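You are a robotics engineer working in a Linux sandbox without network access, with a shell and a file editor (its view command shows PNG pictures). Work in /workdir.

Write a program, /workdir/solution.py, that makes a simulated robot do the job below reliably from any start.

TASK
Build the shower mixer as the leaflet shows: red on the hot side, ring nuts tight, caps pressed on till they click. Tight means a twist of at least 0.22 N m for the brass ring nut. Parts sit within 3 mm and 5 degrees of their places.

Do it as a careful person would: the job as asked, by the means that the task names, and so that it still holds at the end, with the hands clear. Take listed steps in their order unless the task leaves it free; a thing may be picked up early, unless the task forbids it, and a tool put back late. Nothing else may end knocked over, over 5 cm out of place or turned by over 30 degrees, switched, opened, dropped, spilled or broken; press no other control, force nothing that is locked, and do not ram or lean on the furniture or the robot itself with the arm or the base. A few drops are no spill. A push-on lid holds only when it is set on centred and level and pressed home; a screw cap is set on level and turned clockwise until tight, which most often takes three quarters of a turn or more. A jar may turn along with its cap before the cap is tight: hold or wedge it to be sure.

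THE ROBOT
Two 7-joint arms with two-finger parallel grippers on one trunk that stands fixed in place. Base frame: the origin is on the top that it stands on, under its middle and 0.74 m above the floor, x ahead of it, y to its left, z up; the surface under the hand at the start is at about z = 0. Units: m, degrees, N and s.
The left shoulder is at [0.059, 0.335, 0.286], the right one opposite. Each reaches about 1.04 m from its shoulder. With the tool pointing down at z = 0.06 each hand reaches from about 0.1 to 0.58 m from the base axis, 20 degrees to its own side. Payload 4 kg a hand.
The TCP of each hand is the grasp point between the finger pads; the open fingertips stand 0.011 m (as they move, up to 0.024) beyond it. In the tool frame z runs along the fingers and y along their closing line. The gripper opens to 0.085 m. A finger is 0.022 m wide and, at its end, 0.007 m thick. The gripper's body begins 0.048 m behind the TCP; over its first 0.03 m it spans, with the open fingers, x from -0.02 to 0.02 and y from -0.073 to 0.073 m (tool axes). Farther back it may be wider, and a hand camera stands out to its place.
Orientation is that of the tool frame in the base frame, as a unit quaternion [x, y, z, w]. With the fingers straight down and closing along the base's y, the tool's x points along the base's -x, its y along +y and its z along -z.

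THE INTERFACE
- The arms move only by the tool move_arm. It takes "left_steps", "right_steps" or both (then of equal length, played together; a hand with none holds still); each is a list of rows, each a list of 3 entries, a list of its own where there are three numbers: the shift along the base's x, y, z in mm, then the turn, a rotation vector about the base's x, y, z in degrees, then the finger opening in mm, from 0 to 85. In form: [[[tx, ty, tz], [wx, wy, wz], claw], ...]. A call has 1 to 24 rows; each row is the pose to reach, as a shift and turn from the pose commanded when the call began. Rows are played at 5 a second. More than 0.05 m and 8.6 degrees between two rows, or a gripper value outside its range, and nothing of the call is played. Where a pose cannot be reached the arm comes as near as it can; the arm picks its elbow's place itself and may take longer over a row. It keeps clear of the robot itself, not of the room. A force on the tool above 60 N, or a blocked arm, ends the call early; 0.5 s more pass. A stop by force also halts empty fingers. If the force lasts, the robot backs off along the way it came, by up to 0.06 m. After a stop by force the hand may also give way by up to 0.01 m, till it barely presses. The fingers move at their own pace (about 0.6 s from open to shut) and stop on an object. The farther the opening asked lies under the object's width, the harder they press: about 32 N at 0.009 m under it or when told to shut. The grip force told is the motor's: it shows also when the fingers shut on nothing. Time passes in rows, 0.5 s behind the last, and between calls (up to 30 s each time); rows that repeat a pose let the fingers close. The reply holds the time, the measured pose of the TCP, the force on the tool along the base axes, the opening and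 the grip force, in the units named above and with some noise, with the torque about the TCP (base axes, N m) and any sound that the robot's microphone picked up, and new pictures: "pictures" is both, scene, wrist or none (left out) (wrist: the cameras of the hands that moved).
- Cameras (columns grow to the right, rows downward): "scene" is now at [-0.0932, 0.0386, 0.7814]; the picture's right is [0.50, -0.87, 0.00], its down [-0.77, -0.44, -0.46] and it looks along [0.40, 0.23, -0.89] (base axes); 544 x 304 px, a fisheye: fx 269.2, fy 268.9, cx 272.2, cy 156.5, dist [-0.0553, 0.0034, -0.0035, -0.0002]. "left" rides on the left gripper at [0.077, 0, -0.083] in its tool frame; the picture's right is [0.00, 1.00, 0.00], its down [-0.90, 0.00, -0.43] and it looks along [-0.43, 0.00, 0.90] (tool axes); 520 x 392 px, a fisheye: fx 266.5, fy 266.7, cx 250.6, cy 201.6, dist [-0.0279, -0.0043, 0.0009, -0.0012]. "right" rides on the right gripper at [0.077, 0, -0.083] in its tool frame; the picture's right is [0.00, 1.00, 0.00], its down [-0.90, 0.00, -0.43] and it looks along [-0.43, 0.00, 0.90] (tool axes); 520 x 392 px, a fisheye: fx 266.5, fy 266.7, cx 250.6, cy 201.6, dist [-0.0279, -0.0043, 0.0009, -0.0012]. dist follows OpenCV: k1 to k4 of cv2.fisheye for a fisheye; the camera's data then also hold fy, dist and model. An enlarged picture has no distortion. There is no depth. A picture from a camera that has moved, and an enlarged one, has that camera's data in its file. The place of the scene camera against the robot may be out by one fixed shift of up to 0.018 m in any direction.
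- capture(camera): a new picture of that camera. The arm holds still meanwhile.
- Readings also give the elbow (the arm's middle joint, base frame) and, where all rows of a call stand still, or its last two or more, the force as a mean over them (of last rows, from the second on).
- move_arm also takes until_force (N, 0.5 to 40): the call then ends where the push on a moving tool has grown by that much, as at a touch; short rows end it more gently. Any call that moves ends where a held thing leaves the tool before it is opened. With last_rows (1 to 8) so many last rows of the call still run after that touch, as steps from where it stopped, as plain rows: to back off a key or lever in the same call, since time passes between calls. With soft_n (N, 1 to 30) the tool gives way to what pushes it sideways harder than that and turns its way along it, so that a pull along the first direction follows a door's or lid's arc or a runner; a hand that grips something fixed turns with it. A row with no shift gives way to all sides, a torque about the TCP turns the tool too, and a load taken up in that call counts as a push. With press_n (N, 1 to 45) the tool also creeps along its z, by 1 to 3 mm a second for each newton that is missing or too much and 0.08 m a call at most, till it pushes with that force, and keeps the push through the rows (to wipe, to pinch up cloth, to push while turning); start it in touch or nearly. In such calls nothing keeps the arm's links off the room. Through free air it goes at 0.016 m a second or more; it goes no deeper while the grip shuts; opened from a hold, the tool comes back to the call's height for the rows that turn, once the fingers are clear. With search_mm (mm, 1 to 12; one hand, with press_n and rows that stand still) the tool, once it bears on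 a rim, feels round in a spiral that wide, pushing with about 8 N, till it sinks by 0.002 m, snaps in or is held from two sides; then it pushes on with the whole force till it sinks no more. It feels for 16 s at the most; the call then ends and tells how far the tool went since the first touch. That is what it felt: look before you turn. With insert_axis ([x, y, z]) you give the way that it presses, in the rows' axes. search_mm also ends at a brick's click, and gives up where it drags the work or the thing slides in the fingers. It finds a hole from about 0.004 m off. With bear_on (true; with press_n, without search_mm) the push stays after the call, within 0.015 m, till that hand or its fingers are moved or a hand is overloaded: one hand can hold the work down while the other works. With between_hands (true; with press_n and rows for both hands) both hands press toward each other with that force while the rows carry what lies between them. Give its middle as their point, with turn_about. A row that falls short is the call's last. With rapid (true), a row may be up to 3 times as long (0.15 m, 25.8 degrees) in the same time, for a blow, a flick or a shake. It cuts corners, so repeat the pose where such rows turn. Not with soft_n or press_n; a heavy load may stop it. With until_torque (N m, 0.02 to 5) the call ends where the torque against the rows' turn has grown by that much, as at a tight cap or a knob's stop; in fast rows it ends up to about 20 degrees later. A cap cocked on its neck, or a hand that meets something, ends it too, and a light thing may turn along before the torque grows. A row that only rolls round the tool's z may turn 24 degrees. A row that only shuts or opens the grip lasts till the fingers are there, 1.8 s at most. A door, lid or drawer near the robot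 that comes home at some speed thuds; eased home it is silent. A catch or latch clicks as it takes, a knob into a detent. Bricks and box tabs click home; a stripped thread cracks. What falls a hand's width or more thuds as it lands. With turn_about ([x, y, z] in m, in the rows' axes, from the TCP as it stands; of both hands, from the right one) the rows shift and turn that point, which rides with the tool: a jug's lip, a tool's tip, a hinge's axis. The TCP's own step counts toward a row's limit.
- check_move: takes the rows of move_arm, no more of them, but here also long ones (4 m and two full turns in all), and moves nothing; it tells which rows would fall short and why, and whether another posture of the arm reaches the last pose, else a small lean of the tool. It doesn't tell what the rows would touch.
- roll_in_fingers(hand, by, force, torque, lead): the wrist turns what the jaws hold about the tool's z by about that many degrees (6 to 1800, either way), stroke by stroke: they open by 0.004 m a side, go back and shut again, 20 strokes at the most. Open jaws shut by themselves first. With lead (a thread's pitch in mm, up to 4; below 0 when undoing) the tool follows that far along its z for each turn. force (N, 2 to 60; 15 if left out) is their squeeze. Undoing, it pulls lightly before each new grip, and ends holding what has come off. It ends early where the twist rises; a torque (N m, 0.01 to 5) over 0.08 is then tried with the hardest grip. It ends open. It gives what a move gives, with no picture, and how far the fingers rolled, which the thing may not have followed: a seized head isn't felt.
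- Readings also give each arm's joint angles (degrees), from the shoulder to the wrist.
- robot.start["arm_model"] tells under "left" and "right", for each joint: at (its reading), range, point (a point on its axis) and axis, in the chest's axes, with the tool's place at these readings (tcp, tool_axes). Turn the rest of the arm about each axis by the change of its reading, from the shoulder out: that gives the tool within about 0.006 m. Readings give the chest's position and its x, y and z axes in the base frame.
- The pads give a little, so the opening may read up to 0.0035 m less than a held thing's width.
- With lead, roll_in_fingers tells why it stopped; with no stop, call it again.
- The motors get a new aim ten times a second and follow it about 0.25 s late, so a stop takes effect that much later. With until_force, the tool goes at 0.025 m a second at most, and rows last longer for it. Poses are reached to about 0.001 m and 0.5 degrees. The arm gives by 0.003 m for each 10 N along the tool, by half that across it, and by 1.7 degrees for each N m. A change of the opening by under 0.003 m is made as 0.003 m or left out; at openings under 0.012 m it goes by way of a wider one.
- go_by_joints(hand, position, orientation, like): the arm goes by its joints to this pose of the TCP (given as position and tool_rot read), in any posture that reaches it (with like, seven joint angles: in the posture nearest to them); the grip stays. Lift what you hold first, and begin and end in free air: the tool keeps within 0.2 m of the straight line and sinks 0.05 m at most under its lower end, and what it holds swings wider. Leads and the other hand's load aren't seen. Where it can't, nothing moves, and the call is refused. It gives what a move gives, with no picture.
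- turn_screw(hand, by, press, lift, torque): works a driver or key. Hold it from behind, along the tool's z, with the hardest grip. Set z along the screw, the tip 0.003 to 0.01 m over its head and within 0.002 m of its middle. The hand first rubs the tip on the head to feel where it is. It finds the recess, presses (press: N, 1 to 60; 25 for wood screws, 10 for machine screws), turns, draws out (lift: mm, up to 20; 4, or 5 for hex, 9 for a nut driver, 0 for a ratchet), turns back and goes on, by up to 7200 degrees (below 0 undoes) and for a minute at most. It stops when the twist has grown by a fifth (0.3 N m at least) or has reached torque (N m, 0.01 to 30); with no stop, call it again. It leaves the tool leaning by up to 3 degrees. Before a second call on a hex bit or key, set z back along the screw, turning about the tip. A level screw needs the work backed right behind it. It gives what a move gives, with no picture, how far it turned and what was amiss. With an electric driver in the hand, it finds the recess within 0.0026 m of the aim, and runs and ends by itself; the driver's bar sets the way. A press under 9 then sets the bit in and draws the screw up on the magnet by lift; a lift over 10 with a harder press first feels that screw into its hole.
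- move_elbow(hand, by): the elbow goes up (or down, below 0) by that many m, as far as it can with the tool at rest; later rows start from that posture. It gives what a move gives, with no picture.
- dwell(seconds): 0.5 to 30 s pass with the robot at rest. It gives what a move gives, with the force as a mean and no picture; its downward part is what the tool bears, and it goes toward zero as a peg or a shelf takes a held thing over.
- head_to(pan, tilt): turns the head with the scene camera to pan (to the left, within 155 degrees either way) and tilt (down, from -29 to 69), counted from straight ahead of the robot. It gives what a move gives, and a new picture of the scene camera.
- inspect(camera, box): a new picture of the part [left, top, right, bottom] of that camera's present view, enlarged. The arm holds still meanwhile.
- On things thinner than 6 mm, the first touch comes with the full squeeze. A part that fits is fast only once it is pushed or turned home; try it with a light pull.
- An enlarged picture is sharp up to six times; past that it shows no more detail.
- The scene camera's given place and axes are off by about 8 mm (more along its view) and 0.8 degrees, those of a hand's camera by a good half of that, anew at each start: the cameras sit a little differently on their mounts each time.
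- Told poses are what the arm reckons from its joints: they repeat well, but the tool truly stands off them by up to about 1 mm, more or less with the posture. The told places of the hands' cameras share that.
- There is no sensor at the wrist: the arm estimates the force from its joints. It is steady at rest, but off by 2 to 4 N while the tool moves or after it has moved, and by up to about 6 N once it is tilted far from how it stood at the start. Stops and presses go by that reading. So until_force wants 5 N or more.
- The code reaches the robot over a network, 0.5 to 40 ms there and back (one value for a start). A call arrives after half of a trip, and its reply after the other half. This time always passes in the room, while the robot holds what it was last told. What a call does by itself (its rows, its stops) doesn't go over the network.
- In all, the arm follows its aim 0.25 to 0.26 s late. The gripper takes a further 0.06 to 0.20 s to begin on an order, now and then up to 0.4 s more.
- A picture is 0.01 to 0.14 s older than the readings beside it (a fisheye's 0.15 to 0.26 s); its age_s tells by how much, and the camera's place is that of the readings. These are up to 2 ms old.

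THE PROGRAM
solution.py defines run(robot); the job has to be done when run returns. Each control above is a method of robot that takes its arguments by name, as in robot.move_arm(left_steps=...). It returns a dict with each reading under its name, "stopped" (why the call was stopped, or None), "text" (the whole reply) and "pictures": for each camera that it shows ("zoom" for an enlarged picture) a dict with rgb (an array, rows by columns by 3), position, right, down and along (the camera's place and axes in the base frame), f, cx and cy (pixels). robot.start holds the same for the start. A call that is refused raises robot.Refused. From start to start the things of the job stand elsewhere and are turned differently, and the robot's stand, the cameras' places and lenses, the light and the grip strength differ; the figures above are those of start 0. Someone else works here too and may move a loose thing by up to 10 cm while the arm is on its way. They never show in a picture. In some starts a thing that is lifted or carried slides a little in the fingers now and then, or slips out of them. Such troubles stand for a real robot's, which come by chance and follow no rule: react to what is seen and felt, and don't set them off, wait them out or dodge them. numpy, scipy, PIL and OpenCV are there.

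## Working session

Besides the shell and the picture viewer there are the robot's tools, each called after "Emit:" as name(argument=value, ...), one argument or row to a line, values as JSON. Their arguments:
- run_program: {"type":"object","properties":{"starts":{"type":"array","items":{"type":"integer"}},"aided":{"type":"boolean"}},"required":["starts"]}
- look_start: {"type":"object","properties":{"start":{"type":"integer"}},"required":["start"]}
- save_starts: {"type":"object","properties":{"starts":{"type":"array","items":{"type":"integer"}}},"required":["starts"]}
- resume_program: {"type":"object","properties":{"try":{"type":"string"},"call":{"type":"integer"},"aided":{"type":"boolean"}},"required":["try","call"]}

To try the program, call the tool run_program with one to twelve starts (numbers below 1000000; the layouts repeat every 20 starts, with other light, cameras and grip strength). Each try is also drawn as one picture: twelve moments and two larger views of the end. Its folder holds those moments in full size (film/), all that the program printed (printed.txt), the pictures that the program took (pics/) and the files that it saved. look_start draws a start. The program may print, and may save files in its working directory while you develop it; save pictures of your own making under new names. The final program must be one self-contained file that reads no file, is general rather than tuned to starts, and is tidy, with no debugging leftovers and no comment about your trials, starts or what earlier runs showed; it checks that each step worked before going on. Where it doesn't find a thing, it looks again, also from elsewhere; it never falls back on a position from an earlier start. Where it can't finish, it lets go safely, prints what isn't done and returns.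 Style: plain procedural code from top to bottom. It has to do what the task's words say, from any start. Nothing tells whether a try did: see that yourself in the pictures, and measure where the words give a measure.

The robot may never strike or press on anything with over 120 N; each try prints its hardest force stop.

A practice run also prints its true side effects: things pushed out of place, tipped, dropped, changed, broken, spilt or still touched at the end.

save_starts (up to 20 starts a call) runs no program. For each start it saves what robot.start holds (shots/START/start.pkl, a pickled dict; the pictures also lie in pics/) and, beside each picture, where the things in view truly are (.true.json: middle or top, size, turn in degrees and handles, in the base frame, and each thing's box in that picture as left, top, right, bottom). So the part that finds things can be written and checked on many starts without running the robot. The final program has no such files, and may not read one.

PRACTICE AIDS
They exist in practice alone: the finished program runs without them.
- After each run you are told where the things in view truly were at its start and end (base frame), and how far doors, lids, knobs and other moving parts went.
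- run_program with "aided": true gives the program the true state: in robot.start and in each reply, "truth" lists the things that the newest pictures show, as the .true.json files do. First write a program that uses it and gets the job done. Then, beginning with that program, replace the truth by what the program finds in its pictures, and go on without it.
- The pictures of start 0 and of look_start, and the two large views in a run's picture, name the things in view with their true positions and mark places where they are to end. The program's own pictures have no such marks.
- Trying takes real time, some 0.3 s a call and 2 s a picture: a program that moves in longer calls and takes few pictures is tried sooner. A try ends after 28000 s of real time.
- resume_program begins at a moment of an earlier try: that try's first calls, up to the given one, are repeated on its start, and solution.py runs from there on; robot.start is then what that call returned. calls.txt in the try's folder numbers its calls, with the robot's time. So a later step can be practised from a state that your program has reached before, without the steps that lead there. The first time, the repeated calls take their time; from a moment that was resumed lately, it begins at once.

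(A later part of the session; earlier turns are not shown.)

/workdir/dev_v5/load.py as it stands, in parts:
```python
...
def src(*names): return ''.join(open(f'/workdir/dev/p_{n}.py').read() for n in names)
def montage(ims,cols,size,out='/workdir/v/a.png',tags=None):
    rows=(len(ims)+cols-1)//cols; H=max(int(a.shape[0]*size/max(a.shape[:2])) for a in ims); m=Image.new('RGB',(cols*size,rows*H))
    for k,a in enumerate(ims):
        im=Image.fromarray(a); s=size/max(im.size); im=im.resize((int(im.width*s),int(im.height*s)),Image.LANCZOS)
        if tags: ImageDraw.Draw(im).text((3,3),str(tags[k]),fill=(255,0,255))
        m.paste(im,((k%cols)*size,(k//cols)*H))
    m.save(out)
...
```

Emit:
run_program(
  starts=[72,73,74,75,76,77,78,79,80,83],
)

```text
start 72: the program ran to its end; ended at 1019 s after 411 calls; force stops 0; side effects: none; picture: runs/040_start72/film.png
truly, at the start (base frame, m): red mixer cartridge middle [0.409, 0.355, 0.04], turned -66.0 degrees; white mixer cartridge middle [0.35, 0.308, 0.037], turned -94.0 degrees; blue mixer cartridge middle [0.358, 0.427, 0.044], turned -94.0 degrees; chrome cover plate middle [0.35, -0.17, 0.015], turned -90.0 degrees; chrome sleeve middle [0.278, -0.1, 0.011], turned -90.0 degrees; black fluted handle middle [0.21, -0.095, 0.015], turned -90.0 degrees; chrome sleeve middle [0.278, -0.17, 0.011], turned -90.0 degrees; black fluted handle middle [0.21, -0.175, 0.015], turned -90.0 degrees; brass ring nut middle [0.287, 0.44, 0.011], turned -94.0 degrees; brass ring nut middle [0.283, 0.372, 0.011], turned -94.0 degrees; brass ring nut middle [0.278, 0.305, 0.011], turned -94.0 degrees; red index cap middle [0.214, 0.342, 0.011], turned -94.0 degrees; blue index cap middle [0.219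, 0.412, 0.011], turned -94.0 degrees; chrome diverter cap middle [0.24, -0.25, 0.016], turned -90.0 degrees; shower mixer leaflet middle [0.535, 0.102, 0.133], turned -90.0 degrees; shower mixer body middle [0.31, 0.12, 0.029], turned -90.0 degrees
truly, at the end (base frame, m): red mixer cartridge middle [0.311, 0.195, 0.076], turned 106.0 degrees; white mixer cartridge middle [0.311, 0.12, 0.069], turned -143.0 degrees; blue mixer cartridge middle [0.31, 0.045, 0.076], turned -147.0 degrees; chrome cover plate middle [0.312, 0.119, 0.066], turned -90.0 degrees; chrome sleeve middle [0.31, 0.195, 0.078], turned -90.0 degrees; black fluted handle middle [0.311, 0.195, 0.097], turned -173.0 degrees; chrome sleeve middle [0.31, 0.044, 0.078], turned 98.0 degrees; black fluted handle middle [0.311, 0.045, 0.097], turned -121.0 degrees; brass ring nut middle [0.31, 0.195, 0.055], turned -135.0 degrees; brass ring nut middle [0.31, 0.045, 0.055], turned -153.0 degrees; brass ring nut middle [0.31, 0.12, 0.055], turned -137.0 degrees; red index cap middle [0.311, 0.195, 0.115], turned 43.0 degrees; blue index cap middle [0.31, 0.045, 0.115], turned 23.0 degrees; chrome diverter cap middle [0.311, 0.12, 0.099], turned -75.0 degrees; teal beach shorts middle [0.534, 0.54, 0.034], its own corners (two of the hem, then the upper outer ends) [[0.488, 0.551, 0.001], [0.497, 0.422, 0.001], [0.602, 0.422, 0.006], [0.627, 0.571, 0.002]], the middle of its top edge [0.554, 0.465, 0.001], 18% lying open; cartridge tray middle [0.284, 0.372, 0.006], turned -94.0 degrees
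The mixer is built.

start 73: the program ran to its end; ended at 1066 s after 458 calls; force stops 0; side effects: none; picture: runs/040_start73/film.png
truly, at the start (base frame, m): red mixer cartridge middle [0.404, 0.401, 0.04], turned 133.0 degrees; white mixer cartridge middle [0.284, 0.306, 0.037], turned -41.0 degrees; blue mixer cartridge middle [0.35, 0.44, 0.044], turned -90.0 degrees; chrome cover plate middle [0.36, -0.171, 0.015], turned -93.0 degrees; chrome sleeve middle [0.291, -0.098, 0.011], turned -93.0 degrees; black fluted handle middle [0.223, -0.09, 0.015], turned -93.0 degrees; chrome sleeve middle [0.288, -0.168, 0.011], turned -93.0 degrees; black fluted handle middle [0.22, -0.17, 0.015], turned -93.0 degrees; brass ring nut middle [0.278, 0.447, 0.011], turned -90.0 degrees; brass ring nut middle [0.278, 0.38, 0.011], turned -90.0 degrees; brass ring nut middle [0.396, 0.25, 0.007], turned -90.0 degrees; red index cap middle [0.212, 0.345, 0.011], turned -90.0 degrees; blue index cap middle [0.212, 0.415, 0.011], turned -90.0 degrees; chrome diverter cap middle [0.247, -0.247, 0.016], turned -93.0 degrees; teal beach shorts middle [0.534, 0.54, 0.034], its own corners (two of the hem, then the upper outer ends) [[0.488, 0.551, 0.001], [0.497, 0.422, 0.001], [0.602, 0.422, 0.006], [0.627, 0.571, 0.002]], the middle of its top edge [0.554, 0.465, 0.001], 18% lying open; shower mixer body middle [0.31, 0.12, 0.029], turned -90.0 degrees
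truly, at the end (base frame, m): red mixer cartridge middle [0.31, 0.195, 0.076], turned -63.0 degrees; white mixer cartridge middle [0.31, 0.119, 0.069], turned 56.0 degrees; blue mixer cartridge middle [0.31, 0.044, 0.076], turned -158.0 degrees; chrome cover plate middle [0.31, 0.12, 0.066], turned -90.0 degrees; chrome sleeve middle [0.31, 0.195, 0.078], turned -47.0 degrees; black fluted handle middle [0.31, 0.044, 0.097], turned -98.0 degrees; chrome sleeve middle [0.31, 0.044, 0.078], turned -85.0 degrees; black fluted handle middle [0.31, 0.195, 0.097], turned -89.0 degrees; brass ring nut middle [0.31, 0.195, 0.055], turned -84.0 degrees; brass ring nut middle [0.31, 0.12, 0.055], turned -98.0 degrees; brass ring nut middle [0.31, 0.045, 0.055], turned 83.0 degrees; red index cap middle [0.31, 0.195, 0.115], turned 151.0 degrees; blue index cap middle [0.31, 0.044, 0.115], turned 48.0 degrees; chrome diverter cap middle [0.31, 0.119, 0.099], turned -77.0 degrees; teal beach shorts middle [0.534, 0.54, 0.034], its own corners (two of the hem, then the upper outer ends) [[0.488, 0.551, 0.001], [0.497, 0.422, 0.001], [0.602, 0.422, 0.006], [0.627, 0.571, 0.002]], the middle of its top edge [0.554, 0.465, 0.001], 18% lying open; cartridge tray middle [0.28, 0.38, 0.006], turned -90.0 degrees
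The mixer is built.

start 74: the program ran to its end; ended at 1066 s after 453 calls; force stops 0; side effects: none; picture: runs/040_start74/film.png
truly, at the start (base frame, m): red mixer cartridge middle [0.331, 0.411, 0.044], turned -73.0 degrees; white mixer cartridge middle [0.346, 0.37, 0.037], turned -163.0 degrees; blue mixer cartridge middle [0.352, 0.457, 0.044], turned -86.0 degrees; chrome cover plate middle [0.35, -0.17, 0.015], turned -90.0 degrees; chrome sleeve middle [0.278, -0.1, 0.011], turned -90.0 degrees; black fluted handle middle [0.21, -0.095, 0.015], turned -90.0 degrees; chrome sleeve middle [0.278, -0.17, 0.011], turned -90.0 degrees; black fluted handle middle [0.21, -0.175, 0.015], turned -90.0 degrees; brass ring nut middle [0.28, 0.46, 0.011], turned -86.0 degrees; brass ring nut middle [0.284, 0.392, 0.011], turned -86.0 degrees; brass ring nut middle [0.289, 0.325, 0.011], turned -86.0 degrees; red index cap middle [0.221, 0.353, 0.011], turned -86.0 degrees; blue index cap middle [0.216, 0.423, 0.011], turned -86.0 degrees; chrome diverter cap middle [0.24, -0.25, 0.016], turned -90.0 degrees; shower mixer leaflet middle [0.527, 0.096, 0.133], turned -90.0 degrees; teal beach shorts middle [0.534, 0.54, 0.034], its own corners (two of the hem, then the upper outer ends) [[0.488, 0.551, 0.001], [0.497, 0.422, 0.001], [0.602, 0.422, 0.006], [0.627, 0.571, 0.002]], the middle of its top edge [0.554, 0.465, 0.001], 18% lying open
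truly, at the end (base frame, m): red mixer cartridge middle [0.31, 0.195, 0.076], turned 160.0 degrees; white mixer cartridge middle [0.31, 0.12, 0.069], turned 122.0 degrees; blue mixer cartridge middle [0.31, 0.045, 0.076], turned -154.0 degrees; chrome cover plate middle [0.311, 0.119, 0.066], turned -90.0 degrees; chrome sleeve middle [0.31, 0.195, 0.078], turned -45.0 degrees; black fluted handle middle [0.31, 0.045, 0.097], turned -105.0 degrees; chrome sleeve middle [0.31, 0.044, 0.078], turned -90.0 degrees; black fluted handle middle [0.311, 0.195, 0.097], turned -92.0 degrees; brass ring nut middle [0.31, 0.045, 0.055], turned 22.0 degrees; brass ring nut middle [0.31, 0.195, 0.055], turned -113.0 degrees; brass ring nut middle [0.31, 0.12, 0.055], turned -123.0 degrees; red index cap middle [0.31, 0.195, 0.115], turned 70.0 degrees; blue index cap middle [0.31, 0.045, 0.115], turned 54.0 degrees; chrome diverter cap middle [0.31, 0.12, 0.099], turned -75.0 degrees; teal beach shorts middle [0.534, 0.54, 0.034], its own corners (two of the hem, then the upper outer ends) [[0.488, 0.551, 0.001], [0.497, 0.422, 0.001], [0.602, 0.422, 0.006], [0.627, 0.571, 0.002]], the middle of its top edge [0.554, 0.465, 0.001], 18% lying open; cartridge tray middle [0.286, 0.392, 0.006], turned -86.0 degrees
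The mixer is built.

start 75: the program ran to its end; ended at 990 s after 407 calls; force stops 0; side effects: none; picture: runs/040_start75/film.png
truly, at the start (base frame, m): red mixer cartridge middle [0.408, 0.457, 0.04], turned -109.0 degrees; white mixer cartridge middle [0.368, 0.399, 0.037], turned -164.0 degrees; blue mixer cartridge middle [0.348, 0.537, 0.044], turned -91.0 degrees; chrome cover plate middle [0.344, -0.081, 0.015], turned -94.0 degrees; chrome sleeve middle [0.286, 0.008, 0.011], turned -176.0 degrees; black fluted handle middle [0.209, 0.003, 0.015], turned -94.0 degrees; chrome sleeve middle [0.272, -0.076, 0.011], turned -94.0 degrees; black fluted handle middle [0.204, -0.077, 0.015], turned -94.0 degrees; brass ring nut middle [0.276, 0.546, 0.011], turned -91.0 degrees; brass ring nut middle [0.275, 0.478, 0.011], turned -91.0 degrees; brass ring nut middle [0.274, 0.411, 0.011], turned -91.0 degrees; red index cap middle [0.208, 0.444, 0.011], turned -91.0 degrees; blue index cap middle [0.21, 0.514, 0.011], turned -91.0 degrees; chrome diverter cap middle [0.229, -0.154, 0.016], turned -94.0 degrees; teal beach shorts middle [0.534, 0.64, 0.034], its own corners (two of the hem, then the upper outer ends) [[0.489, 0.651, 0.001], [0.497, 0.522, 0.001], [0.602, 0.522, 0.006], [0.627, 0.671, 0.002]], the middle of its top edge [0.554, 0.565, 0.001], 18% lying open; shower mixer leaflet middle [0.525, 0.211, 0.133], turned -88.0 degrees
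truly, at the end (base frame, m): red mixer cartridge middle [0.311, 0.295, 0.076], turned 71.0 degrees; white mixer cartridge middle [0.311, 0.22, 0.069], turned 151.0 degrees; blue mixer cartridge middle [0.311, 0.145, 0.076], turned -173.0 degrees; chrome cover plate middle [0.312, 0.22, 0.066], turned -90.0 degrees; chrome sleeve middle [0.311, 0.295, 0.078], turned 95.0 degrees; black fluted handle middle [0.31, 0.145, 0.097], turned -72.0 degrees; chrome sleeve middle [0.31, 0.145, 0.078], turned -94.0 degrees; black fluted handle middle [0.311, 0.296, 0.097], turned -63.0 degrees; brass ring nut middle [0.311, 0.295, 0.055], turned -71.0 degrees; brass ring nut middle [0.31, 0.22, 0.055], turned -99.0 degrees; brass ring nut middle [0.31, 0.145, 0.055], turned -112.0 degrees; red index cap middle [0.311, 0.295, 0.115], turned 134.0 degrees; blue index cap middle [0.311, 0.145, 0.115], turned 79.0 degrees; chrome diverter cap middle [0.311, 0.22, 0.099], turned -70.0 degrees; cartridge tray middle [0.277, 0.478, 0.006], turned -91.0 degrees; teal beach shorts middle [0.534, 0.64, 0.034], its own corners (two of the hem, then the upper outer ends) [[0.489, 0.651, 0.001], [0.497, 0.522, 0.001], [0.602, 0.522, 0.006], [0.627, 0.671, 0.002]], the middle of its top edge [0.554, 0.565, 0.001], 18% lying open
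The mixer is built.

start 76: the program ran to its end; ended at 1012 s after 433 calls; force stops 0; side effects: none; picture: runs/040_start76/film.png
truly, at the start (base frame, m): red mixer cartridge middle [0.33, 0.303, 0.044], turned 35.0 degrees; white mixer cartridge middle [0.41, 0.295, 0.033], turned -86.0 degrees; blue mixer cartridge middle [0.345, 0.447, 0.044], turned -89.0 degrees; chrome cover plate middle [0.358, -0.159, 0.015], turned -90.0 degrees; chrome sleeve middle [0.286, -0.089, 0.011], turned -90.0 degrees; black fluted handle middle [0.218, -0.083, 0.015], turned -90.0 degrees; chrome sleeve middle [0.286, -0.159, 0.011], turned -90.0 degrees; black fluted handle middle [0.218, -0.163, 0.015], turned -90.0 degrees; brass ring nut middle [0.273, 0.453, 0.011], turned -89.0 degrees; brass ring nut middle [0.274, 0.386, 0.011], turned -89.0 degrees; brass ring nut middle [0.275, 0.318, 0.011], turned -89.0 degrees; red index cap middle [0.209, 0.35, 0.011], turned -89.0 degrees; blue index cap middle [0.208, 0.42, 0.011], turned -89.0 degrees; chrome diverter cap middle [0.247, -0.239, 0.016], turned -90.0 degrees; teal beach shorts middle [0.534, 0.54, 0.034], its own corners (two of the hem, then the upper outer ends) [[0.488, 0.551, 0.001], [0.497, 0.422, 0.001], [0.602, 0.422, 0.006], [0.627, 0.571, 0.002]], the middle of its top edge [0.554, 0.465, 0.001], 18% lying open; shower mixer leaflet middle [0.549, 0.105, 0.133], turned -88.0 degrees
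truly, at the end (base frame, m): red mixer cartridge middle [0.31, 0.195, 0.076], turned 21.0 degrees; white mixer cartridge middle [0.31, 0.12, 0.069], turned 28.0 degrees; blue mixer cartridge middle [0.31, 0.044, 0.076], turned -159.0 degrees; chrome cover plate middle [0.311, 0.12, 0.066], turned -90.0 degrees; chrome sleeve middle [0.31, 0.044, 0.078], turned 131.0 degrees; black fluted handle middle [0.31, 0.195, 0.097], turned -75.0 degrees; chrome sleeve middle [0.31, 0.195, 0.078], turned -90.0 degrees; black fluted handle middle [0.311, 0.045, 0.097], turned -98.0 degrees; brass ring nut middle [0.31, 0.195, 0.055], turned -94.0 degrees; brass ring nut middle [0.31, 0.045, 0.055], turned -111.0 degrees; brass ring nut middle [0.31, 0.12, 0.055], turned -142.0 degrees; red index cap middle [0.31, 0.195, 0.115], turned 69.0 degrees; blue index cap middle [0.31, 0.044, 0.115], turned 76.0 degrees; chrome diverter cap middle [0.31, 0.12, 0.099], turned -75.0 degrees; teal beach shorts middle [0.534, 0.54, 0.034], its own corners (two of the hem, then the upper outer ends) [[0.488, 0.551, 0.001], [0.497, 0.422, 0.001], [0.602, 0.422, 0.006], [0.627, 0.571, 0.002]], the middle of its top edge [0.554, 0.465, 0.001], 18% lying open; cartridge tray middle [0.276, 0.386, 0.006], turned -89.0 degrees
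The mixer is built.

start 77: the program ran to its end; ended at 1007 s after 397 calls; force stops 0; side effects: none; picture: runs/040_start77/film.png
truly, at the start (base frame, m): red mixer cartridge middle [0.35, 0.38, 0.044], turned -90.0 degrees; white mixer cartridge middle [0.403, 0.355, 0.033], turned 169.0 degrees; blue mixer cartridge middle [0.35, 0.44, 0.044], turned -90.0 degrees; chrome cover plate middle [0.35, -0.17, 0.015], turned -90.0 degrees; chrome sleeve middle [0.278, -0.1, 0.011], turned -90.0 degrees; black fluted handle middle [0.21, -0.095, 0.015], turned -90.0 degrees; chrome sleeve middle [0.278, -0.17, 0.011], turned -90.0 degrees; black fluted handle middle [0.21, -0.175, 0.015], turned -90.0 degrees; brass ring nut middle [0.278, 0.447, 0.011], turned -90.0 degrees; brass ring nut middle [0.278, 0.38, 0.011], turned -90.0 degrees; brass ring nut middle [0.278, 0.312, 0.011], turned -90.0 degrees; red index cap middle [0.212, 0.345, 0.011], turned -90.0 degrees; blue index cap middle [0.212, 0.415, 0.011], turned -90.0 degrees; chrome diverter cap middle [0.24, -0.25, 0.016], turned -90.0 degrees; teal beach shorts middle [0.534, 0.54, 0.034], its own corners (two of the hem, then the upper outer ends) [[0.488, 0.551, 0.001], [0.497, 0.422, 0.001], [0.602, 0.422, 0.006], [0.627, 0.571, 0.002]], the middle of its top edge [0.554, 0.465, 0.001], 18% lying open; shower mixer leaflet middle [0.541, 0.092, 0.133], turned -90.0 degrees
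truly, at the end (base frame, m): red mixer cartridge middle [0.311, 0.194, 0.076], turned -75.0 degrees; white mixer cartridge middle [0.311, 0.119, 0.069], turned -25.0 degrees; blue mixer cartridge middle [0.31, 0.044, 0.076], turned -157.0 degrees; chrome cover plate middle [0.311, 0.119, 0.066], turned -90.0 degrees; chrome sleeve middle [0.311, 0.194, 0.078], turned -89.0 degrees; black fluted handle middle [0.311, 0.195, 0.097], turned -172.0 degrees; chrome sleeve middle [0.31, 0.044, 0.078], turned 93.0 degrees; black fluted handle middle [0.311, 0.044, 0.097], turned -120.0 degrees; brass ring nut middle [0.31, 0.195, 0.055], turned -89.0 degrees; brass ring nut middle [0.31, 0.045, 0.055], turned -167.0 degrees; brass ring nut middle [0.31, 0.12, 0.055], turned -144.0 degrees; red index cap middle [0.311, 0.194, 0.115], turned 38.0 degrees; blue index cap middle [0.31, 0.044, 0.115], turned 37.0 degrees; chrome diverter cap middle [0.311, 0.119, 0.099], turned -75.0 degrees; teal beach shorts middle [0.534, 0.54, 0.034], its own corners (two of the hem, then the upper outer ends) [[0.488, 0.551, 0.001], [0.497, 0.422, 0.001], [0.602, 0.422, 0.006], [0.627, 0.571, 0.002]], the middle of its top edge [0.554, 0.465, 0.001], 18% lying open; cartridge tray middle [0.28, 0.38, 0.006], turned -90.0 degrees
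The mixer is built.

start 78: the program ran to its end; ended at 1034 s after 413 calls; force stops 0; side effects: none; picture: runs/040_start78/film.png
truly, at the start (base frame, m): red mixer cartridge middle [0.404, 0.291, 0.04], turned 63.0 degrees; white mixer cartridge middle [0.35, 0.32, 0.037], turned -90.0 degrees; blue mixer cartridge middle [0.35, 0.44, 0.044], turned -90.0 degrees; chrome cover plate middle [0.359, -0.16, 0.015], turned -86.0 degrees; chrome sleeve middle [0.282, -0.096, 0.011], turned -86.0 degrees; black fluted handle middle [0.213, -0.096, 0.015], turned -86.0 degrees; chrome sleeve middle [0.287, -0.166, 0.011], turned -86.0 degrees; black fluted handle middle [0.22, -0.176, 0.015], turned -86.0 degrees; brass ring nut middle [0.278, 0.447, 0.011], turned -90.0 degrees; brass ring nut middle [0.278, 0.38, 0.011], turned -90.0 degrees; brass ring nut middle [0.278, 0.312, 0.011], turned -90.0 degrees; red index cap middle [0.212, 0.345, 0.011], turned -90.0 degrees; blue index cap middle [0.212, 0.415, 0.011], turned -90.0 degrees; chrome diverter cap middle [0.255, -0.248, 0.016], turned -86.0 degrees; teal beach shorts middle [0.534, 0.54, 0.034], its own corners (two of the hem, then the upper outer ends) [[0.488, 0.551, 0.001], [0.497, 0.422, 0.001], [0.602, 0.422, 0.006], [0.627, 0.571, 0.002]], the middle of its top edge [0.554, 0.465, 0.001], 18% lying open; shower mixer leaflet middle [0.545, 0.104, 0.133], turned -87.0 degrees
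truly, at the end (base frame, m): red mixer cartridge middle [0.31, 0.195, 0.076], turned -171.0 degrees; white mixer cartridge middle [0.31, 0.12, 0.069], turned -135.0 degrees; blue mixer cartridge middle [0.31, 0.044, 0.076], turned -157.0 degrees; chrome cover plate middle [0.311, 0.12, 0.066], turned -90.0 degrees; chrome sleeve middle [0.31, 0.195, 0.078], turned -85.0 degrees; black fluted handle middle [0.31, 0.195, 0.097], turned -168.0 degrees; chrome sleeve middle [0.31, 0.044, 0.078], turned 95.0 degrees; black fluted handle middle [0.31, 0.044, 0.097], turned -115.0 degrees; brass ring nut middle [0.31, 0.195, 0.055], turned -88.0 degrees; brass ring nut middle [0.31, 0.045, 0.055], turned -148.0 degrees; brass ring nut middle [0.31, 0.12, 0.055], turned -143.0 degrees; red index cap middle [0.31, 0.195, 0.115], turned 37.0 degrees; blue index cap middle [0.31, 0.044, 0.115], turned 38.0 degrees; chrome diverter cap middle [0.31, 0.12, 0.099], turned -73.0 degrees; teal beach shorts middle [0.534, 0.54, 0.034], its own corners (two of the hem, then the upper outer ends) [[0.488, 0.551, 0.001], [0.497, 0.422, 0.001], [0.602, 0.422, 0.006], [0.627, 0.571, 0.002]], the middle of its top edge [0.554, 0.465, 0.001], 18% lying open; cartridge tray middle [0.28, 0.38, 0.006], turned -90.0 degrees
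The mixer is built.

start 79: the program ran to its end; ended at 1079 s after 439 calls; force stops 0; side effects: none; picture: runs/040_start79/film.png
truly, at the start (base frame, m): red mixer cartridge middle [0.35, 0.48, 0.044], turned -90.0 degrees; white mixer cartridge middle [0.405, 0.464, 0.033], turned -100.0 degrees; blue mixer cartridge middle [0.35, 0.54, 0.044], turned -90.0 degrees; chrome cover plate middle [0.347, -0.056, 0.015], turned -87.0 degrees; chrome sleeve middle [0.282, 0.021, 0.011], turned 80.0 degrees; black fluted handle middle [0.203, 0.012, 0.015], turned -87.0 degrees; chrome sleeve middle [0.275, -0.06, 0.011], turned -87.0 degrees; black fluted handle middle [0.207, -0.068, 0.015], turned -87.0 degrees; brass ring nut middle [0.278, 0.547, 0.011], turned -90.0 degrees; brass ring nut middle [0.278, 0.48, 0.011], turned -90.0 degrees; brass ring nut middle [0.295, 0.407, 0.011], turned -4.0 degrees; red index cap middle [0.212, 0.445, 0.011], turned -90.0 degrees; blue index cap middle [0.212, 0.515, 0.011], turned -90.0 degrees; chrome diverter cap middle [0.241, -0.142, 0.016], turned -87.0 degrees; teal beach shorts middle [0.534, 0.64, 0.034], its own corners (two of the hem, then the upper outer ends) [[0.489, 0.651, 0.001], [0.497, 0.522, 0.001], [0.602, 0.522, 0.006], [0.627, 0.671, 0.002]], the middle of its top edge [0.554, 0.565, 0.001], 18% lying open; cartridge tray middle [0.28, 0.48, 0.006], turned -90.0 degrees
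truly, at the end (base frame, m): red mixer cartridge middle [0.312, 0.295, 0.076], turned -52.0 degrees; white mixer cartridge middle [0.312, 0.22, 0.069], turned 42.0 degrees; blue mixer cartridge middle [0.311, 0.145, 0.076], turned -173.0 degrees; chrome cover plate middle [0.312, 0.22, 0.066], turned -90.0 degrees; chrome sleeve middle [0.311, 0.294, 0.078], turned 155.0 degrees; black fluted handle middle [0.312, 0.144, 0.097], turned -79.0 degrees; chrome sleeve middle [0.311, 0.145, 0.078], turned -87.0 degrees; black fluted handle middle [0.312, 0.295, 0.097], turned -64.0 degrees; brass ring nut middle [0.312, 0.295, 0.055], turned -18.0 degrees; brass ring nut middle [0.311, 0.22, 0.055], turned 48.0 degrees; brass ring nut middle [0.311, 0.145, 0.055], turned -2.0 degrees; red index cap middle [0.312, 0.295, 0.115], turned 22.0 degrees; blue index cap middle [0.311, 0.145, 0.115], turned 113.0 degrees; chrome diverter cap middle [0.312, 0.22, 0.099], turned -67.0 degrees; cartridge tray middle [0.28, 0.48, 0.006], turned -90.0 degrees; teal beach shorts middle [0.534, 0.64, 0.034], its own corners (two of the hem, then the upper outer ends) [[0.489, 0.651, 0.001], [0.497, 0.522, 0.001], [0.602, 0.522, 0.006], [0.627, 0.671, 0.002]], the middle of its top edge [0.554, 0.565, 0.001], 18% lying open
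The mixer is built.

start 80: the program ran to its end; ended at 1001 s after 411 calls; force stops 0; side effects: none; picture: runs/040_start80/film.png
truly, at the start (base frame, m): red mixer cartridge middle [0.349, 0.42, 0.044], turned 75.0 degrees; white mixer cartridge middle [0.403, 0.429, 0.033], turned -80.0 degrees; blue mixer cartridge middle [0.35, 0.54, 0.044], turned -90.0 degrees; chrome cover plate middle [0.357, -0.073, 0.015], turned -93.0 degrees; chrome sleeve middle [0.288, 0.0, 0.011], turned -93.0 degrees; black fluted handle middle [0.22, 0.008, 0.015], turned -93.0 degrees; chrome sleeve middle [0.285, -0.07, 0.011], turned -93.0 degrees; black fluted handle middle [0.216, -0.072, 0.015], turned -93.0 degrees; brass ring nut middle [0.278, 0.547, 0.011], turned -90.0 degrees; brass ring nut middle [0.301, 0.479, 0.011], turned 91.0 degrees; brass ring nut middle [0.278, 0.412, 0.011], turned -90.0 degrees; red index cap middle [0.212, 0.445, 0.011], turned -90.0 degrees; blue index cap middle [0.212, 0.515, 0.011], turned -90.0 degrees; chrome diverter cap middle [0.243, -0.148, 0.016], turned -93.0 degrees; trim tray middle [0.287, -0.07, 0.006], turned -93.0 degrees; shower mixer leaflet middle [0.542, 0.235, 0.133], turned -89.0 degrees
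truly, at the end (base frame, m): red mixer cartridge middle [0.312, 0.295, 0.076], turned 60.0 degrees; white mixer cartridge middle [0.311, 0.22, 0.069], turned 69.0 degrees; blue mixer cartridge middle [0.31, 0.145, 0.076], turned -173.0 degrees; chrome cover plate middle [0.312, 0.221, 0.066], turned -90.0 degrees; chrome sleeve middle [0.312, 0.296, 0.078], turned -93.0 degrees; black fluted handle middle [0.31, 0.145, 0.097], turned -77.0 degrees; chrome sleeve middle [0.31, 0.145, 0.078], turned 177.0 degrees; black fluted handle middle [0.312, 0.295, 0.097], turned -62.0 degrees; brass ring nut middle [0.311, 0.295, 0.055], turned -69.0 degrees; brass ring nut middle [0.311, 0.22, 0.055], turned -5.0 degrees; brass ring nut middle [0.31, 0.145, 0.055], turned -129.0 degrees; red index cap middle [0.312, 0.295, 0.115], turned 21.0 degrees; blue index cap middle [0.31, 0.145, 0.115], turned 103.0 degrees; chrome diverter cap middle [0.311, 0.22, 0.099], turned -69.0 degrees; cartridge tray middle [0.28, 0.48, 0.006], turned -90.0 degrees; teal beach shorts middle [0.534, 0.64, 0.034], its own corners (two of the hem, then the upper outer ends) [[0.489, 0.651, 0.001], [0.497, 0.522, 0.001], [0.602, 0.522, 0.006], [0.627, 0.671, 0.002]], the middle of its top edge [0.554, 0.565, 0.001], 18% lying open
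The mixer is built.

start 83: the program ran to its end; ended at 1076 s after 433 calls; force stops 0; side effects: none; picture: runs/040_start83/film.png
truly, at the start (base frame, m): red mixer cartridge middle [0.35, 0.38, 0.044], turned -90.0 degrees; white mixer cartridge middle [0.407, 0.341, 0.033], turned -179.0 degrees; blue mixer cartridge middle [0.35, 0.44, 0.044], turned -90.0 degrees; chrome cover plate middle [0.355, -0.164, 0.015], turned -93.0 degrees; chrome sleeve middle [0.287, -0.09, 0.011], turned -93.0 degrees; black fluted handle middle [0.22, -0.081, 0.015], turned -93.0 degrees; chrome sleeve middle [0.283, -0.16, 0.011], turned -93.0 degrees; black fluted handle middle [0.215, -0.161, 0.015], turned -93.0 degrees; brass ring nut middle [0.278, 0.447, 0.011], turned -90.0 degrees; brass ring nut middle [0.278, 0.38, 0.011], turned -90.0 degrees; brass ring nut middle [0.278, 0.312, 0.011], turned -90.0 degrees; red index cap middle [0.212, 0.345, 0.011], turned -90.0 degrees; blue index cap middle [0.212, 0.415, 0.011], turned -90.0 degrees; chrome diverter cap middle [0.241, -0.238, 0.016], turned -93.0 degrees; shower mixer leaflet middle [0.54, 0.108, 0.133], turned -88.0 degrees; teal beach shorts middle [0.534, 0.54, 0.034], its own corners (two of the hem, then the upper outer ends) [[0.488, 0.551, 0.001], [0.497, 0.422, 0.001], [0.602, 0.422, 0.006], [0.627, 0.571, 0.002]], the middle of its top edge [0.554, 0.465, 0.001], 18% lying open
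truly, at the end (base frame, m): red mixer cartridge middle [0.31, 0.194, 0.076], turned -75.0 degrees; white mixer cartridge middle [0.31, 0.119, 0.069], turned -14.0 degrees; blue mixer cartridge middle [0.31, 0.044, 0.076], turned -158.0 degrees; chrome cover plate middle [0.311, 0.119, 0.066], turned -90.0 degrees; chrome sleeve middle [0.311, 0.195, 0.078], turned -102.0 degrees; black fluted handle middle [0.31, 0.194, 0.097], turned -56.0 degrees; chrome sleeve middle [0.31, 0.045, 0.078], turned 94.0 degrees; black fluted handle middle [0.31, 0.045, 0.097], turned -123.0 degrees; brass ring nut middle [0.31, 0.195, 0.055], turned -81.0 degrees; brass ring nut middle [0.31, 0.045, 0.055], turned -150.0 degrees; brass ring nut middle [0.31, 0.12, 0.055], turned -143.0 degrees; red index cap middle [0.31, 0.194, 0.115], turned 27.0 degrees; blue index cap middle [0.31, 0.044, 0.115], turned 52.0 degrees; chrome diverter cap middle [0.31, 0.119, 0.099], turned -77.0 degrees; teal beach shorts middle [0.534, 0.54, 0.034], its own corners (two of the hem, then the upper outer ends) [[0.488, 0.551, 0.001], [0.497, 0.422, 0.001], [0.602, 0.422, 0.006], [0.627, 0.571, 0.002]], the middle of its top edge [0.554, 0.465, 0.001], 18% lying open; cartridge tray middle [0.28, 0.38, 0.006], turned -90.0 degrees
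The mixer is built.
```

```bash
cd /workdir; ls runs/040_start72; head -c 900 runs/040_start72/calls.txt; echo; grep -h "roll_in" runs/040_start72/calls.txt | cut -c1-400; echo; grep -h "roll i\|^[0-9]* roll" runs/039_start61/log.txt | cut -c1-520
```

```text
calls.txt
film
film.png
pics
printed.txt
solution.py
1 3.2 s go_by_joints
2 9.1 s go_by_joints
3 15.1 s go_by_joints
4 16.1 s dwell
5 16.1 s inspect
6 20.8 s go_by_joints
7 25.7 s go_by_joints
8 29.0 s go_by_joints
9 30.0 s dwell
10 30.0 s inspect
11 31.0 s move_arm
12 35.2 s go_by_joints
13 36.2 s dwell
14 36.2 s inspect
15 40.1 s go_by_joints
16 41.1 s dwell
17 41.1 s inspect
18 42.0 s move_arm
19 46.0 s go_by_joints
20 47.0 s dwell
21 47.0 s inspect
22 51.6 s go_by_joints
23 52.6 s dwell
24 52.6 s inspect
25 70.5 s move_arm
26 75.3 s go_by_joints
27 80.1 s go_by_joints
28 89.3 s go_by_joints
29 90.4 s dwell
30 90.4 s inspect
31 91.3 s move_arm
32 95.8 s go_by_joints
33 96.8 s dwell
34 96.8 s inspect
35 100.7 s go_by_joints
36 101.7 s dwell
37 101.7 s inspect
38 102.7 s move_arm
39 106.7 s go_by_joints
40 107.7 s dwell
41 107.7 s inspect
42 112.5 s go_by_joints
43 113.5 s dwell
44 113.5 s inspect
45 131.8 s move_arm
46 139.0 s go_by_join
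153 373.2 s roll_in_fingers
154 410.4 s roll_in_fingers
177 511.6 s roll_in_fingers
178 539.7 s roll_in_fingers
212 655.5 s roll_in_fingers
213 682.1 s roll_in_fingers

152 roll l t373.0 p[310.3 194.9 76.6] hd94.5 ln-0.6 rl0.2 F[0.7 -1.2 -0.4] T[0.2 -0.02 0.1] w64.4 g0.1 j[-20 45 -71 133 62 49 171] e0.59 {'by': 1200 'lead': 1.6 'torque': 0.45 'force': 20} >> fingers rolled: 910.0 | strokes: 6
153 roll l t409.1 p[309.9 194.9 75.6] hd-102.8 ln0.2 rl-0.3 F[0.0 -0.4 0.2] T[0.17 -0.08 -0.07] w64.0 g0.0 j[4 26 -30 133 29 27 45] e0.67 {'by': 1200 'lead': 1.6 'torque': 0.45 'force': 20} >> fingers rolled: 192.0 | strokes: 4 | stopped: the twist at the wrist rose to the torque asked for
189 roll r t526.9 p[310.0 120.0 75.0] hd-143.2 ln-0.3 rl-0.3 F[0.2 -3.3 -0.2] T[0.55 0.0 -0.02] w63.2 g0.1 j[86 48 42 92 -38 55 -173] e0.57 {'by': 1200 'lead': 1.6 'torque': 0.45 'force': 20} >> fingers rolled: 960.0 | strokes: 6
190 roll r t552.7 p[309.7 120.1 74.7] hd-41.2 ln-0.4 rl0.2 F[0.4 0.2 1.0] T[-0.04 0.06 0.08] w63.2 g0.0 j[70 43 15 91 -15 48 -90] e0.59 {'by': 1200 'lead': 1.6 'torque': 0.45 'force': 20} >> fingers rolled: 119.0 | strokes: 3 | stopped: the twist at the wrist rose to the torque asked for
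236 roll l t697.7 p[310.2 45.1 75.3] hd86.8 ln0.4 rl-0.2 F[-0.6 -0.4 0.9] T[0.12 -0.23 0.14] w63.2 g0.1 j[8 50 -66 116 58 56 168] e0.56 {'by': 1200 'lead': 1.6 'torque': 0.45 'force': 20} >> fingers rolled: 910.0 | strokes: 6
237 roll l t733.4 p[310.4 45.1 74.4] hd-98.5 ln0.1 rl0.2 F[-0.7 0.1 -0.1] T[0.02 -0.31 0.16] w63.2 g0.0 j[32 32 -23 117 22 34 28] e0.64 {'by': 1200 'lead': 1.6 'torque': 0.45 'force': 20} >> fingers rolled: 180.0 | strokes: 4 | stopped: the twist at the wrist rose to the torque asked for
```

View /workdir/runs/040_start73/film.png

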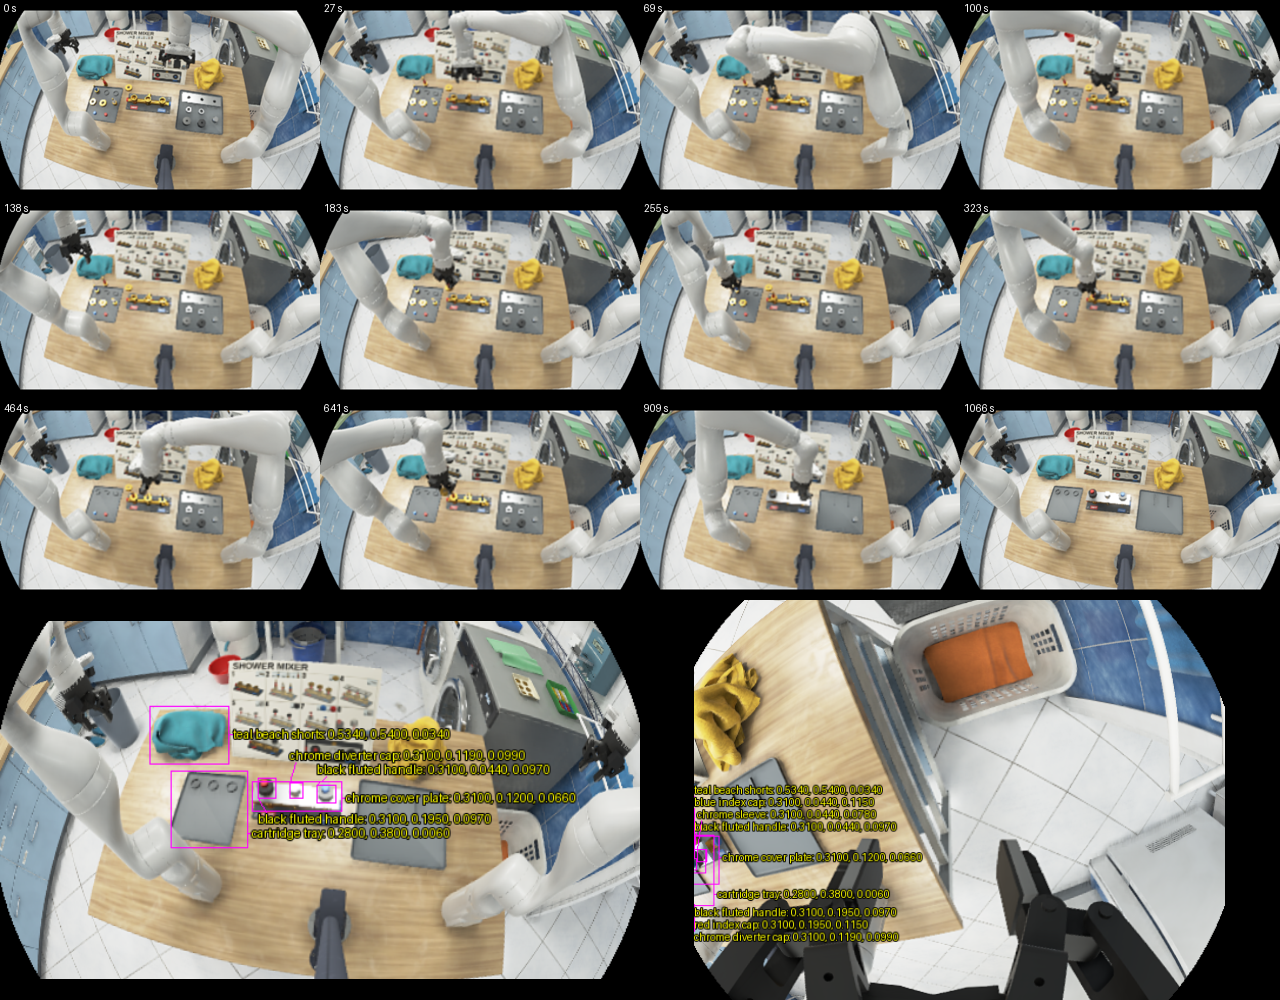

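```bash
cd /workdir; grep -n "by=-\|until_torque\|torque" dev/e*.py | cut -c1-220 | head -20; ls runs/040_start73/pics | head -6; cat runs/040_start73/pics/$(ls runs/040_start73/pics | grep json | sed -n 5p) | head -c 700
```

```text
dev/e10.py:26:                if 'twist' in call('roll_in_fingers', hand=hand, by=1500, lead=1.6, torque=0.45, force=20)['text']: break
dev/e11.py:24:                if 'twist' in call('roll_in_fingers', hand=hand, by=1500, lead=1.6, torque=0.45, force=20)['text']: break
dev/e8.py:10:        r = call('roll_in_fingers', hand=h, by=720, lead=1.5, torque=0.35, force=20)
000_left.json
000_left.png
000_right.json
000_right.png
000_scene.json
000_scene.png
{"position": [0.3012, 0.1173, 0.2482], "right": [-0.114, 0.9934, -0.0026], "down": [0.9666, 0.1116, 0.2306], "along": [0.2295, 0.0237, -0.9731], "f": 335.2, "cx": 260.1, "cy": 382.0, "age_s": 0.177}
```

```bash
cd /workdir; cat > dev/seq.py <<'E'
import sys, json, glob, numpy as np, os
for d in sorted(glob.glob(f'/workdir/runs/{sys.argv[1]}_start*')):
    out=[]
    for f in sorted(glob.glob(d+'/pics/*.json')):
        j=json.load(open(f)); 
        if 'zoom' not in f: continue
        p=np.array(j['position']); a=np.array(j['along'])
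        h = 0.02
        q=p+a*(h-p[2])/a[2]
        out.append((os.path.basename(f)[:3], p[2], q))
    hi=[i for i,o in enumerate(out) if o[1]>0.4]
    calls=open(d+'/calls.txt').read()
    print(os.path.basename(d), 'views', len(out), 'rolls', calls.count('roll_in'), 'overviews at', [(i, tuple((out[i][2][:2]*100).round().astype(int).tolist())) for i in hi if i>13])
E
python3 dev/seq.py 040; python3 dev/seq.py 039
```

```text
040_start72 views 79 rolls 6 overviews at []
040_start73 views 89 rolls 6 overviews at [(41, (23, 25)), (43, (23, 25))]
040_start74 views 91 rolls 6 overviews at [(28, (12, 46)), (52, (12, 39)), (53, (13, 12)), (54, (13, -17))]
040_start75 views 78 rolls 6 overviews at []
040_start76 views 84 rolls 6 overviews at [(55, (12, -9))]
040_start77 views 77 rolls 6 overviews at []
040_start78 views 79 rolls 6 overviews at []
040_start79 views 87 rolls 6 overviews at [(32, (13, 49)), (33, (13, 22)), (34, (13, -7))]
040_start80 views 80 rolls 6 overviews at [(47, (12, -7))]
040_start83 views 85 rolls 6 overviews at [(46, (13, 39)), (47, (13, 12)), (48, (13, -17))]
039_start131 views 97 rolls 6 overviews at [(15, (8, 44)), (16, (8, 17)), (17, (8, -12)), (42, (6, 43)), (68, (7, 44)), (69, (8, 17)), (70, (8, -12))]
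039_start61 views 85 rolls 6 overviews at [(42, (13, 32))]
039_start62 views 90 rolls 6 overviews at [(16, (13, 39)), (17, (13, 12)), (18, (13, -17)), (69, (13, 39)), (70, (13, 12)), (71, (13, -17))]
039_start64 views 80 rolls 6 overviews at []
039_start65 views 80 rolls 6 overviews at []
039_start66 views 78 rolls 6 overviews at []
039_start67 views 77 rolls 6 overviews at []
039_start68 views 76 rolls 6 overviews at []
039_start69 views 77 rolls 6 overviews at []
039_start70 views 80 rolls 6 overviews at [(59, (5, -8))]
```

```bash
cd /workdir; cat > dev/sheet.py <<'E'
import sys, glob, cv2, numpy as np
rows=[]
for spec in sys.argv[1:]:
    run, idx = spec.split(':')
    fs=[f for f in sorted(glob.glob(f'/workdir/runs/{run}/pics/*.png')) if 'zoom' in f]
    row=[]
    for i in idx.split(','):
        im=cv2.imread(fs[int(i)]); s=220/max(im.shape[:2]); im=cv2.resize(im,None,fx=s,fy=s,interpolation=cv2.INTER_AREA)
        t=np.zeros((220,220,3),np.uint8); t[:im.shape[0],:im.shape[1]]=im[:220,:220]
        cv2.putText(t,f'{run[-2:]}:{i}',(3,16),0,0.55,(0,255,255),2); row.append(t)
    rows.append(np.hstack(row+[np.zeros((220,220,3),np.uint8)]*(7-len(row))))
cv2.imwrite('/workdir/v/a.png',np.vstack(rows))
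E
python3 dev/sheet.py 040_start73:39,40,41,42,43,44,45 040_start74:26,27,28,50,51,52,55 040_start79:29,30,31,32,35,36,38 040_start83:43,44,45,46,49,50,52 040_start76:53,54,55,56 040_start80:45,46,47,48
```

```text
(no output)
```

View /workdir/v/a.png

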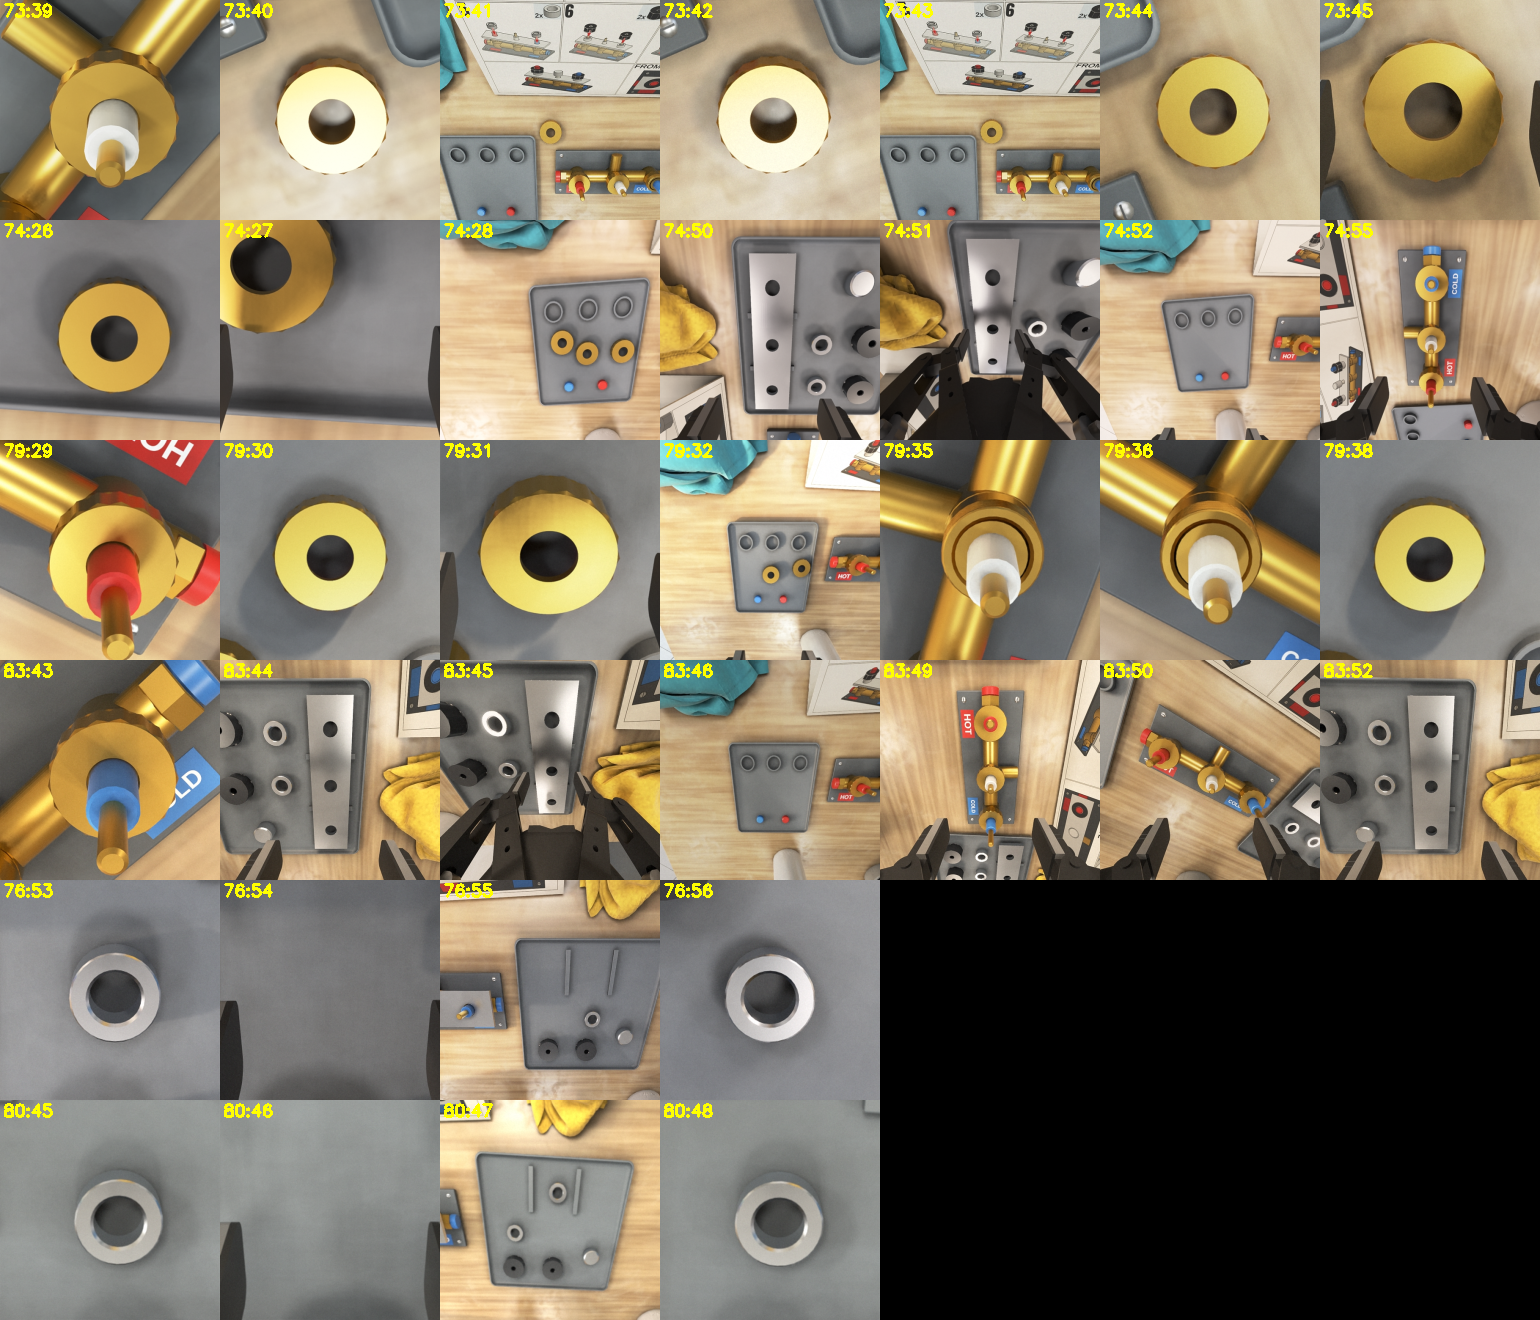

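```bash
cd /workdir; python3 - <<'E'
import glob, cv2, numpy as np
fs=[f for f in sorted(glob.glob('/workdir/runs/040_start73/pics/*.png')) if 'zoom' in f]
for i in (40,42,44):
    im=cv2.imread(fs[i])[...,::-1]; h,w=im.shape[:2]
    cy,cx={40:(0.545,0.51),42:(0.54,0.52),44:(0.51,0.52)}[i]
    pts=[im[int(cy*h+0.21*h*np.sin(a)),int(cx*w+0.21*w*np.cos(a))] for a in range(6)]
    print(i,im.shape,np.array(pts).tolist())
E
cat > dev/twist.py <<'E'
import numpy as np
from scipy.spatial.transform import Rotation
def run(robot):
    s = robot.start
    h = min(('left', 'right'), key=lambda k: s[k + '_position'][2])
    def go(turn, w, n=4):
        return robot.move_arm(**{h + '_steps': [[[0, 0, 0], [0, 0, turn], w]] * n})
    def yaw(r): return Rotation.from_quat(r[h + '_tool_rot']).as_euler('ZYX', degrees=True)[0]
    go(0, 48); go(0, 44); r = go(0, 0, 8)
    r = robot.dwell(seconds=1.5); t0, y0 = r[h + '_ft_torque'][2], yaw(r)
    print(h, 'width', r[h + '_width'], 'grip', r[h + '_grasp_force'], 'rest Tz', t0)
    for name, step, n in (('on', -0.5, 4), ('back', 0.5, 4), ('undo', 0.5, 6), ('undo', 2, 10)):
        out = []
        for _ in range(n):
            go(step, 0); r = robot.dwell(seconds=1.5)
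            out.append(f"{yaw(r) - y0:.1f}:{r[h + '_ft_torque'][2] - t0:.2f}")
        print(name, ' '.join(out))
    go(0, 60)
E
cp dev/twist.py solution.py
```

```text
40 (520, 520, 3) [[254, 253, 221], [254, 254, 237], [254, 255, 236], [254, 251, 214], [255, 247, 178], [254, 247, 179]]
42 (520, 520, 3) [[255, 250, 213], [254, 250, 230], [255, 251, 228], [255, 249, 213], [255, 244, 183], [253, 243, 180]]
44 (520, 520, 3) [[228, 215, 126], [217, 197, 91], [208, 177, 80], [203, 172, 74], [214, 190, 85], [226, 211, 110]]
```

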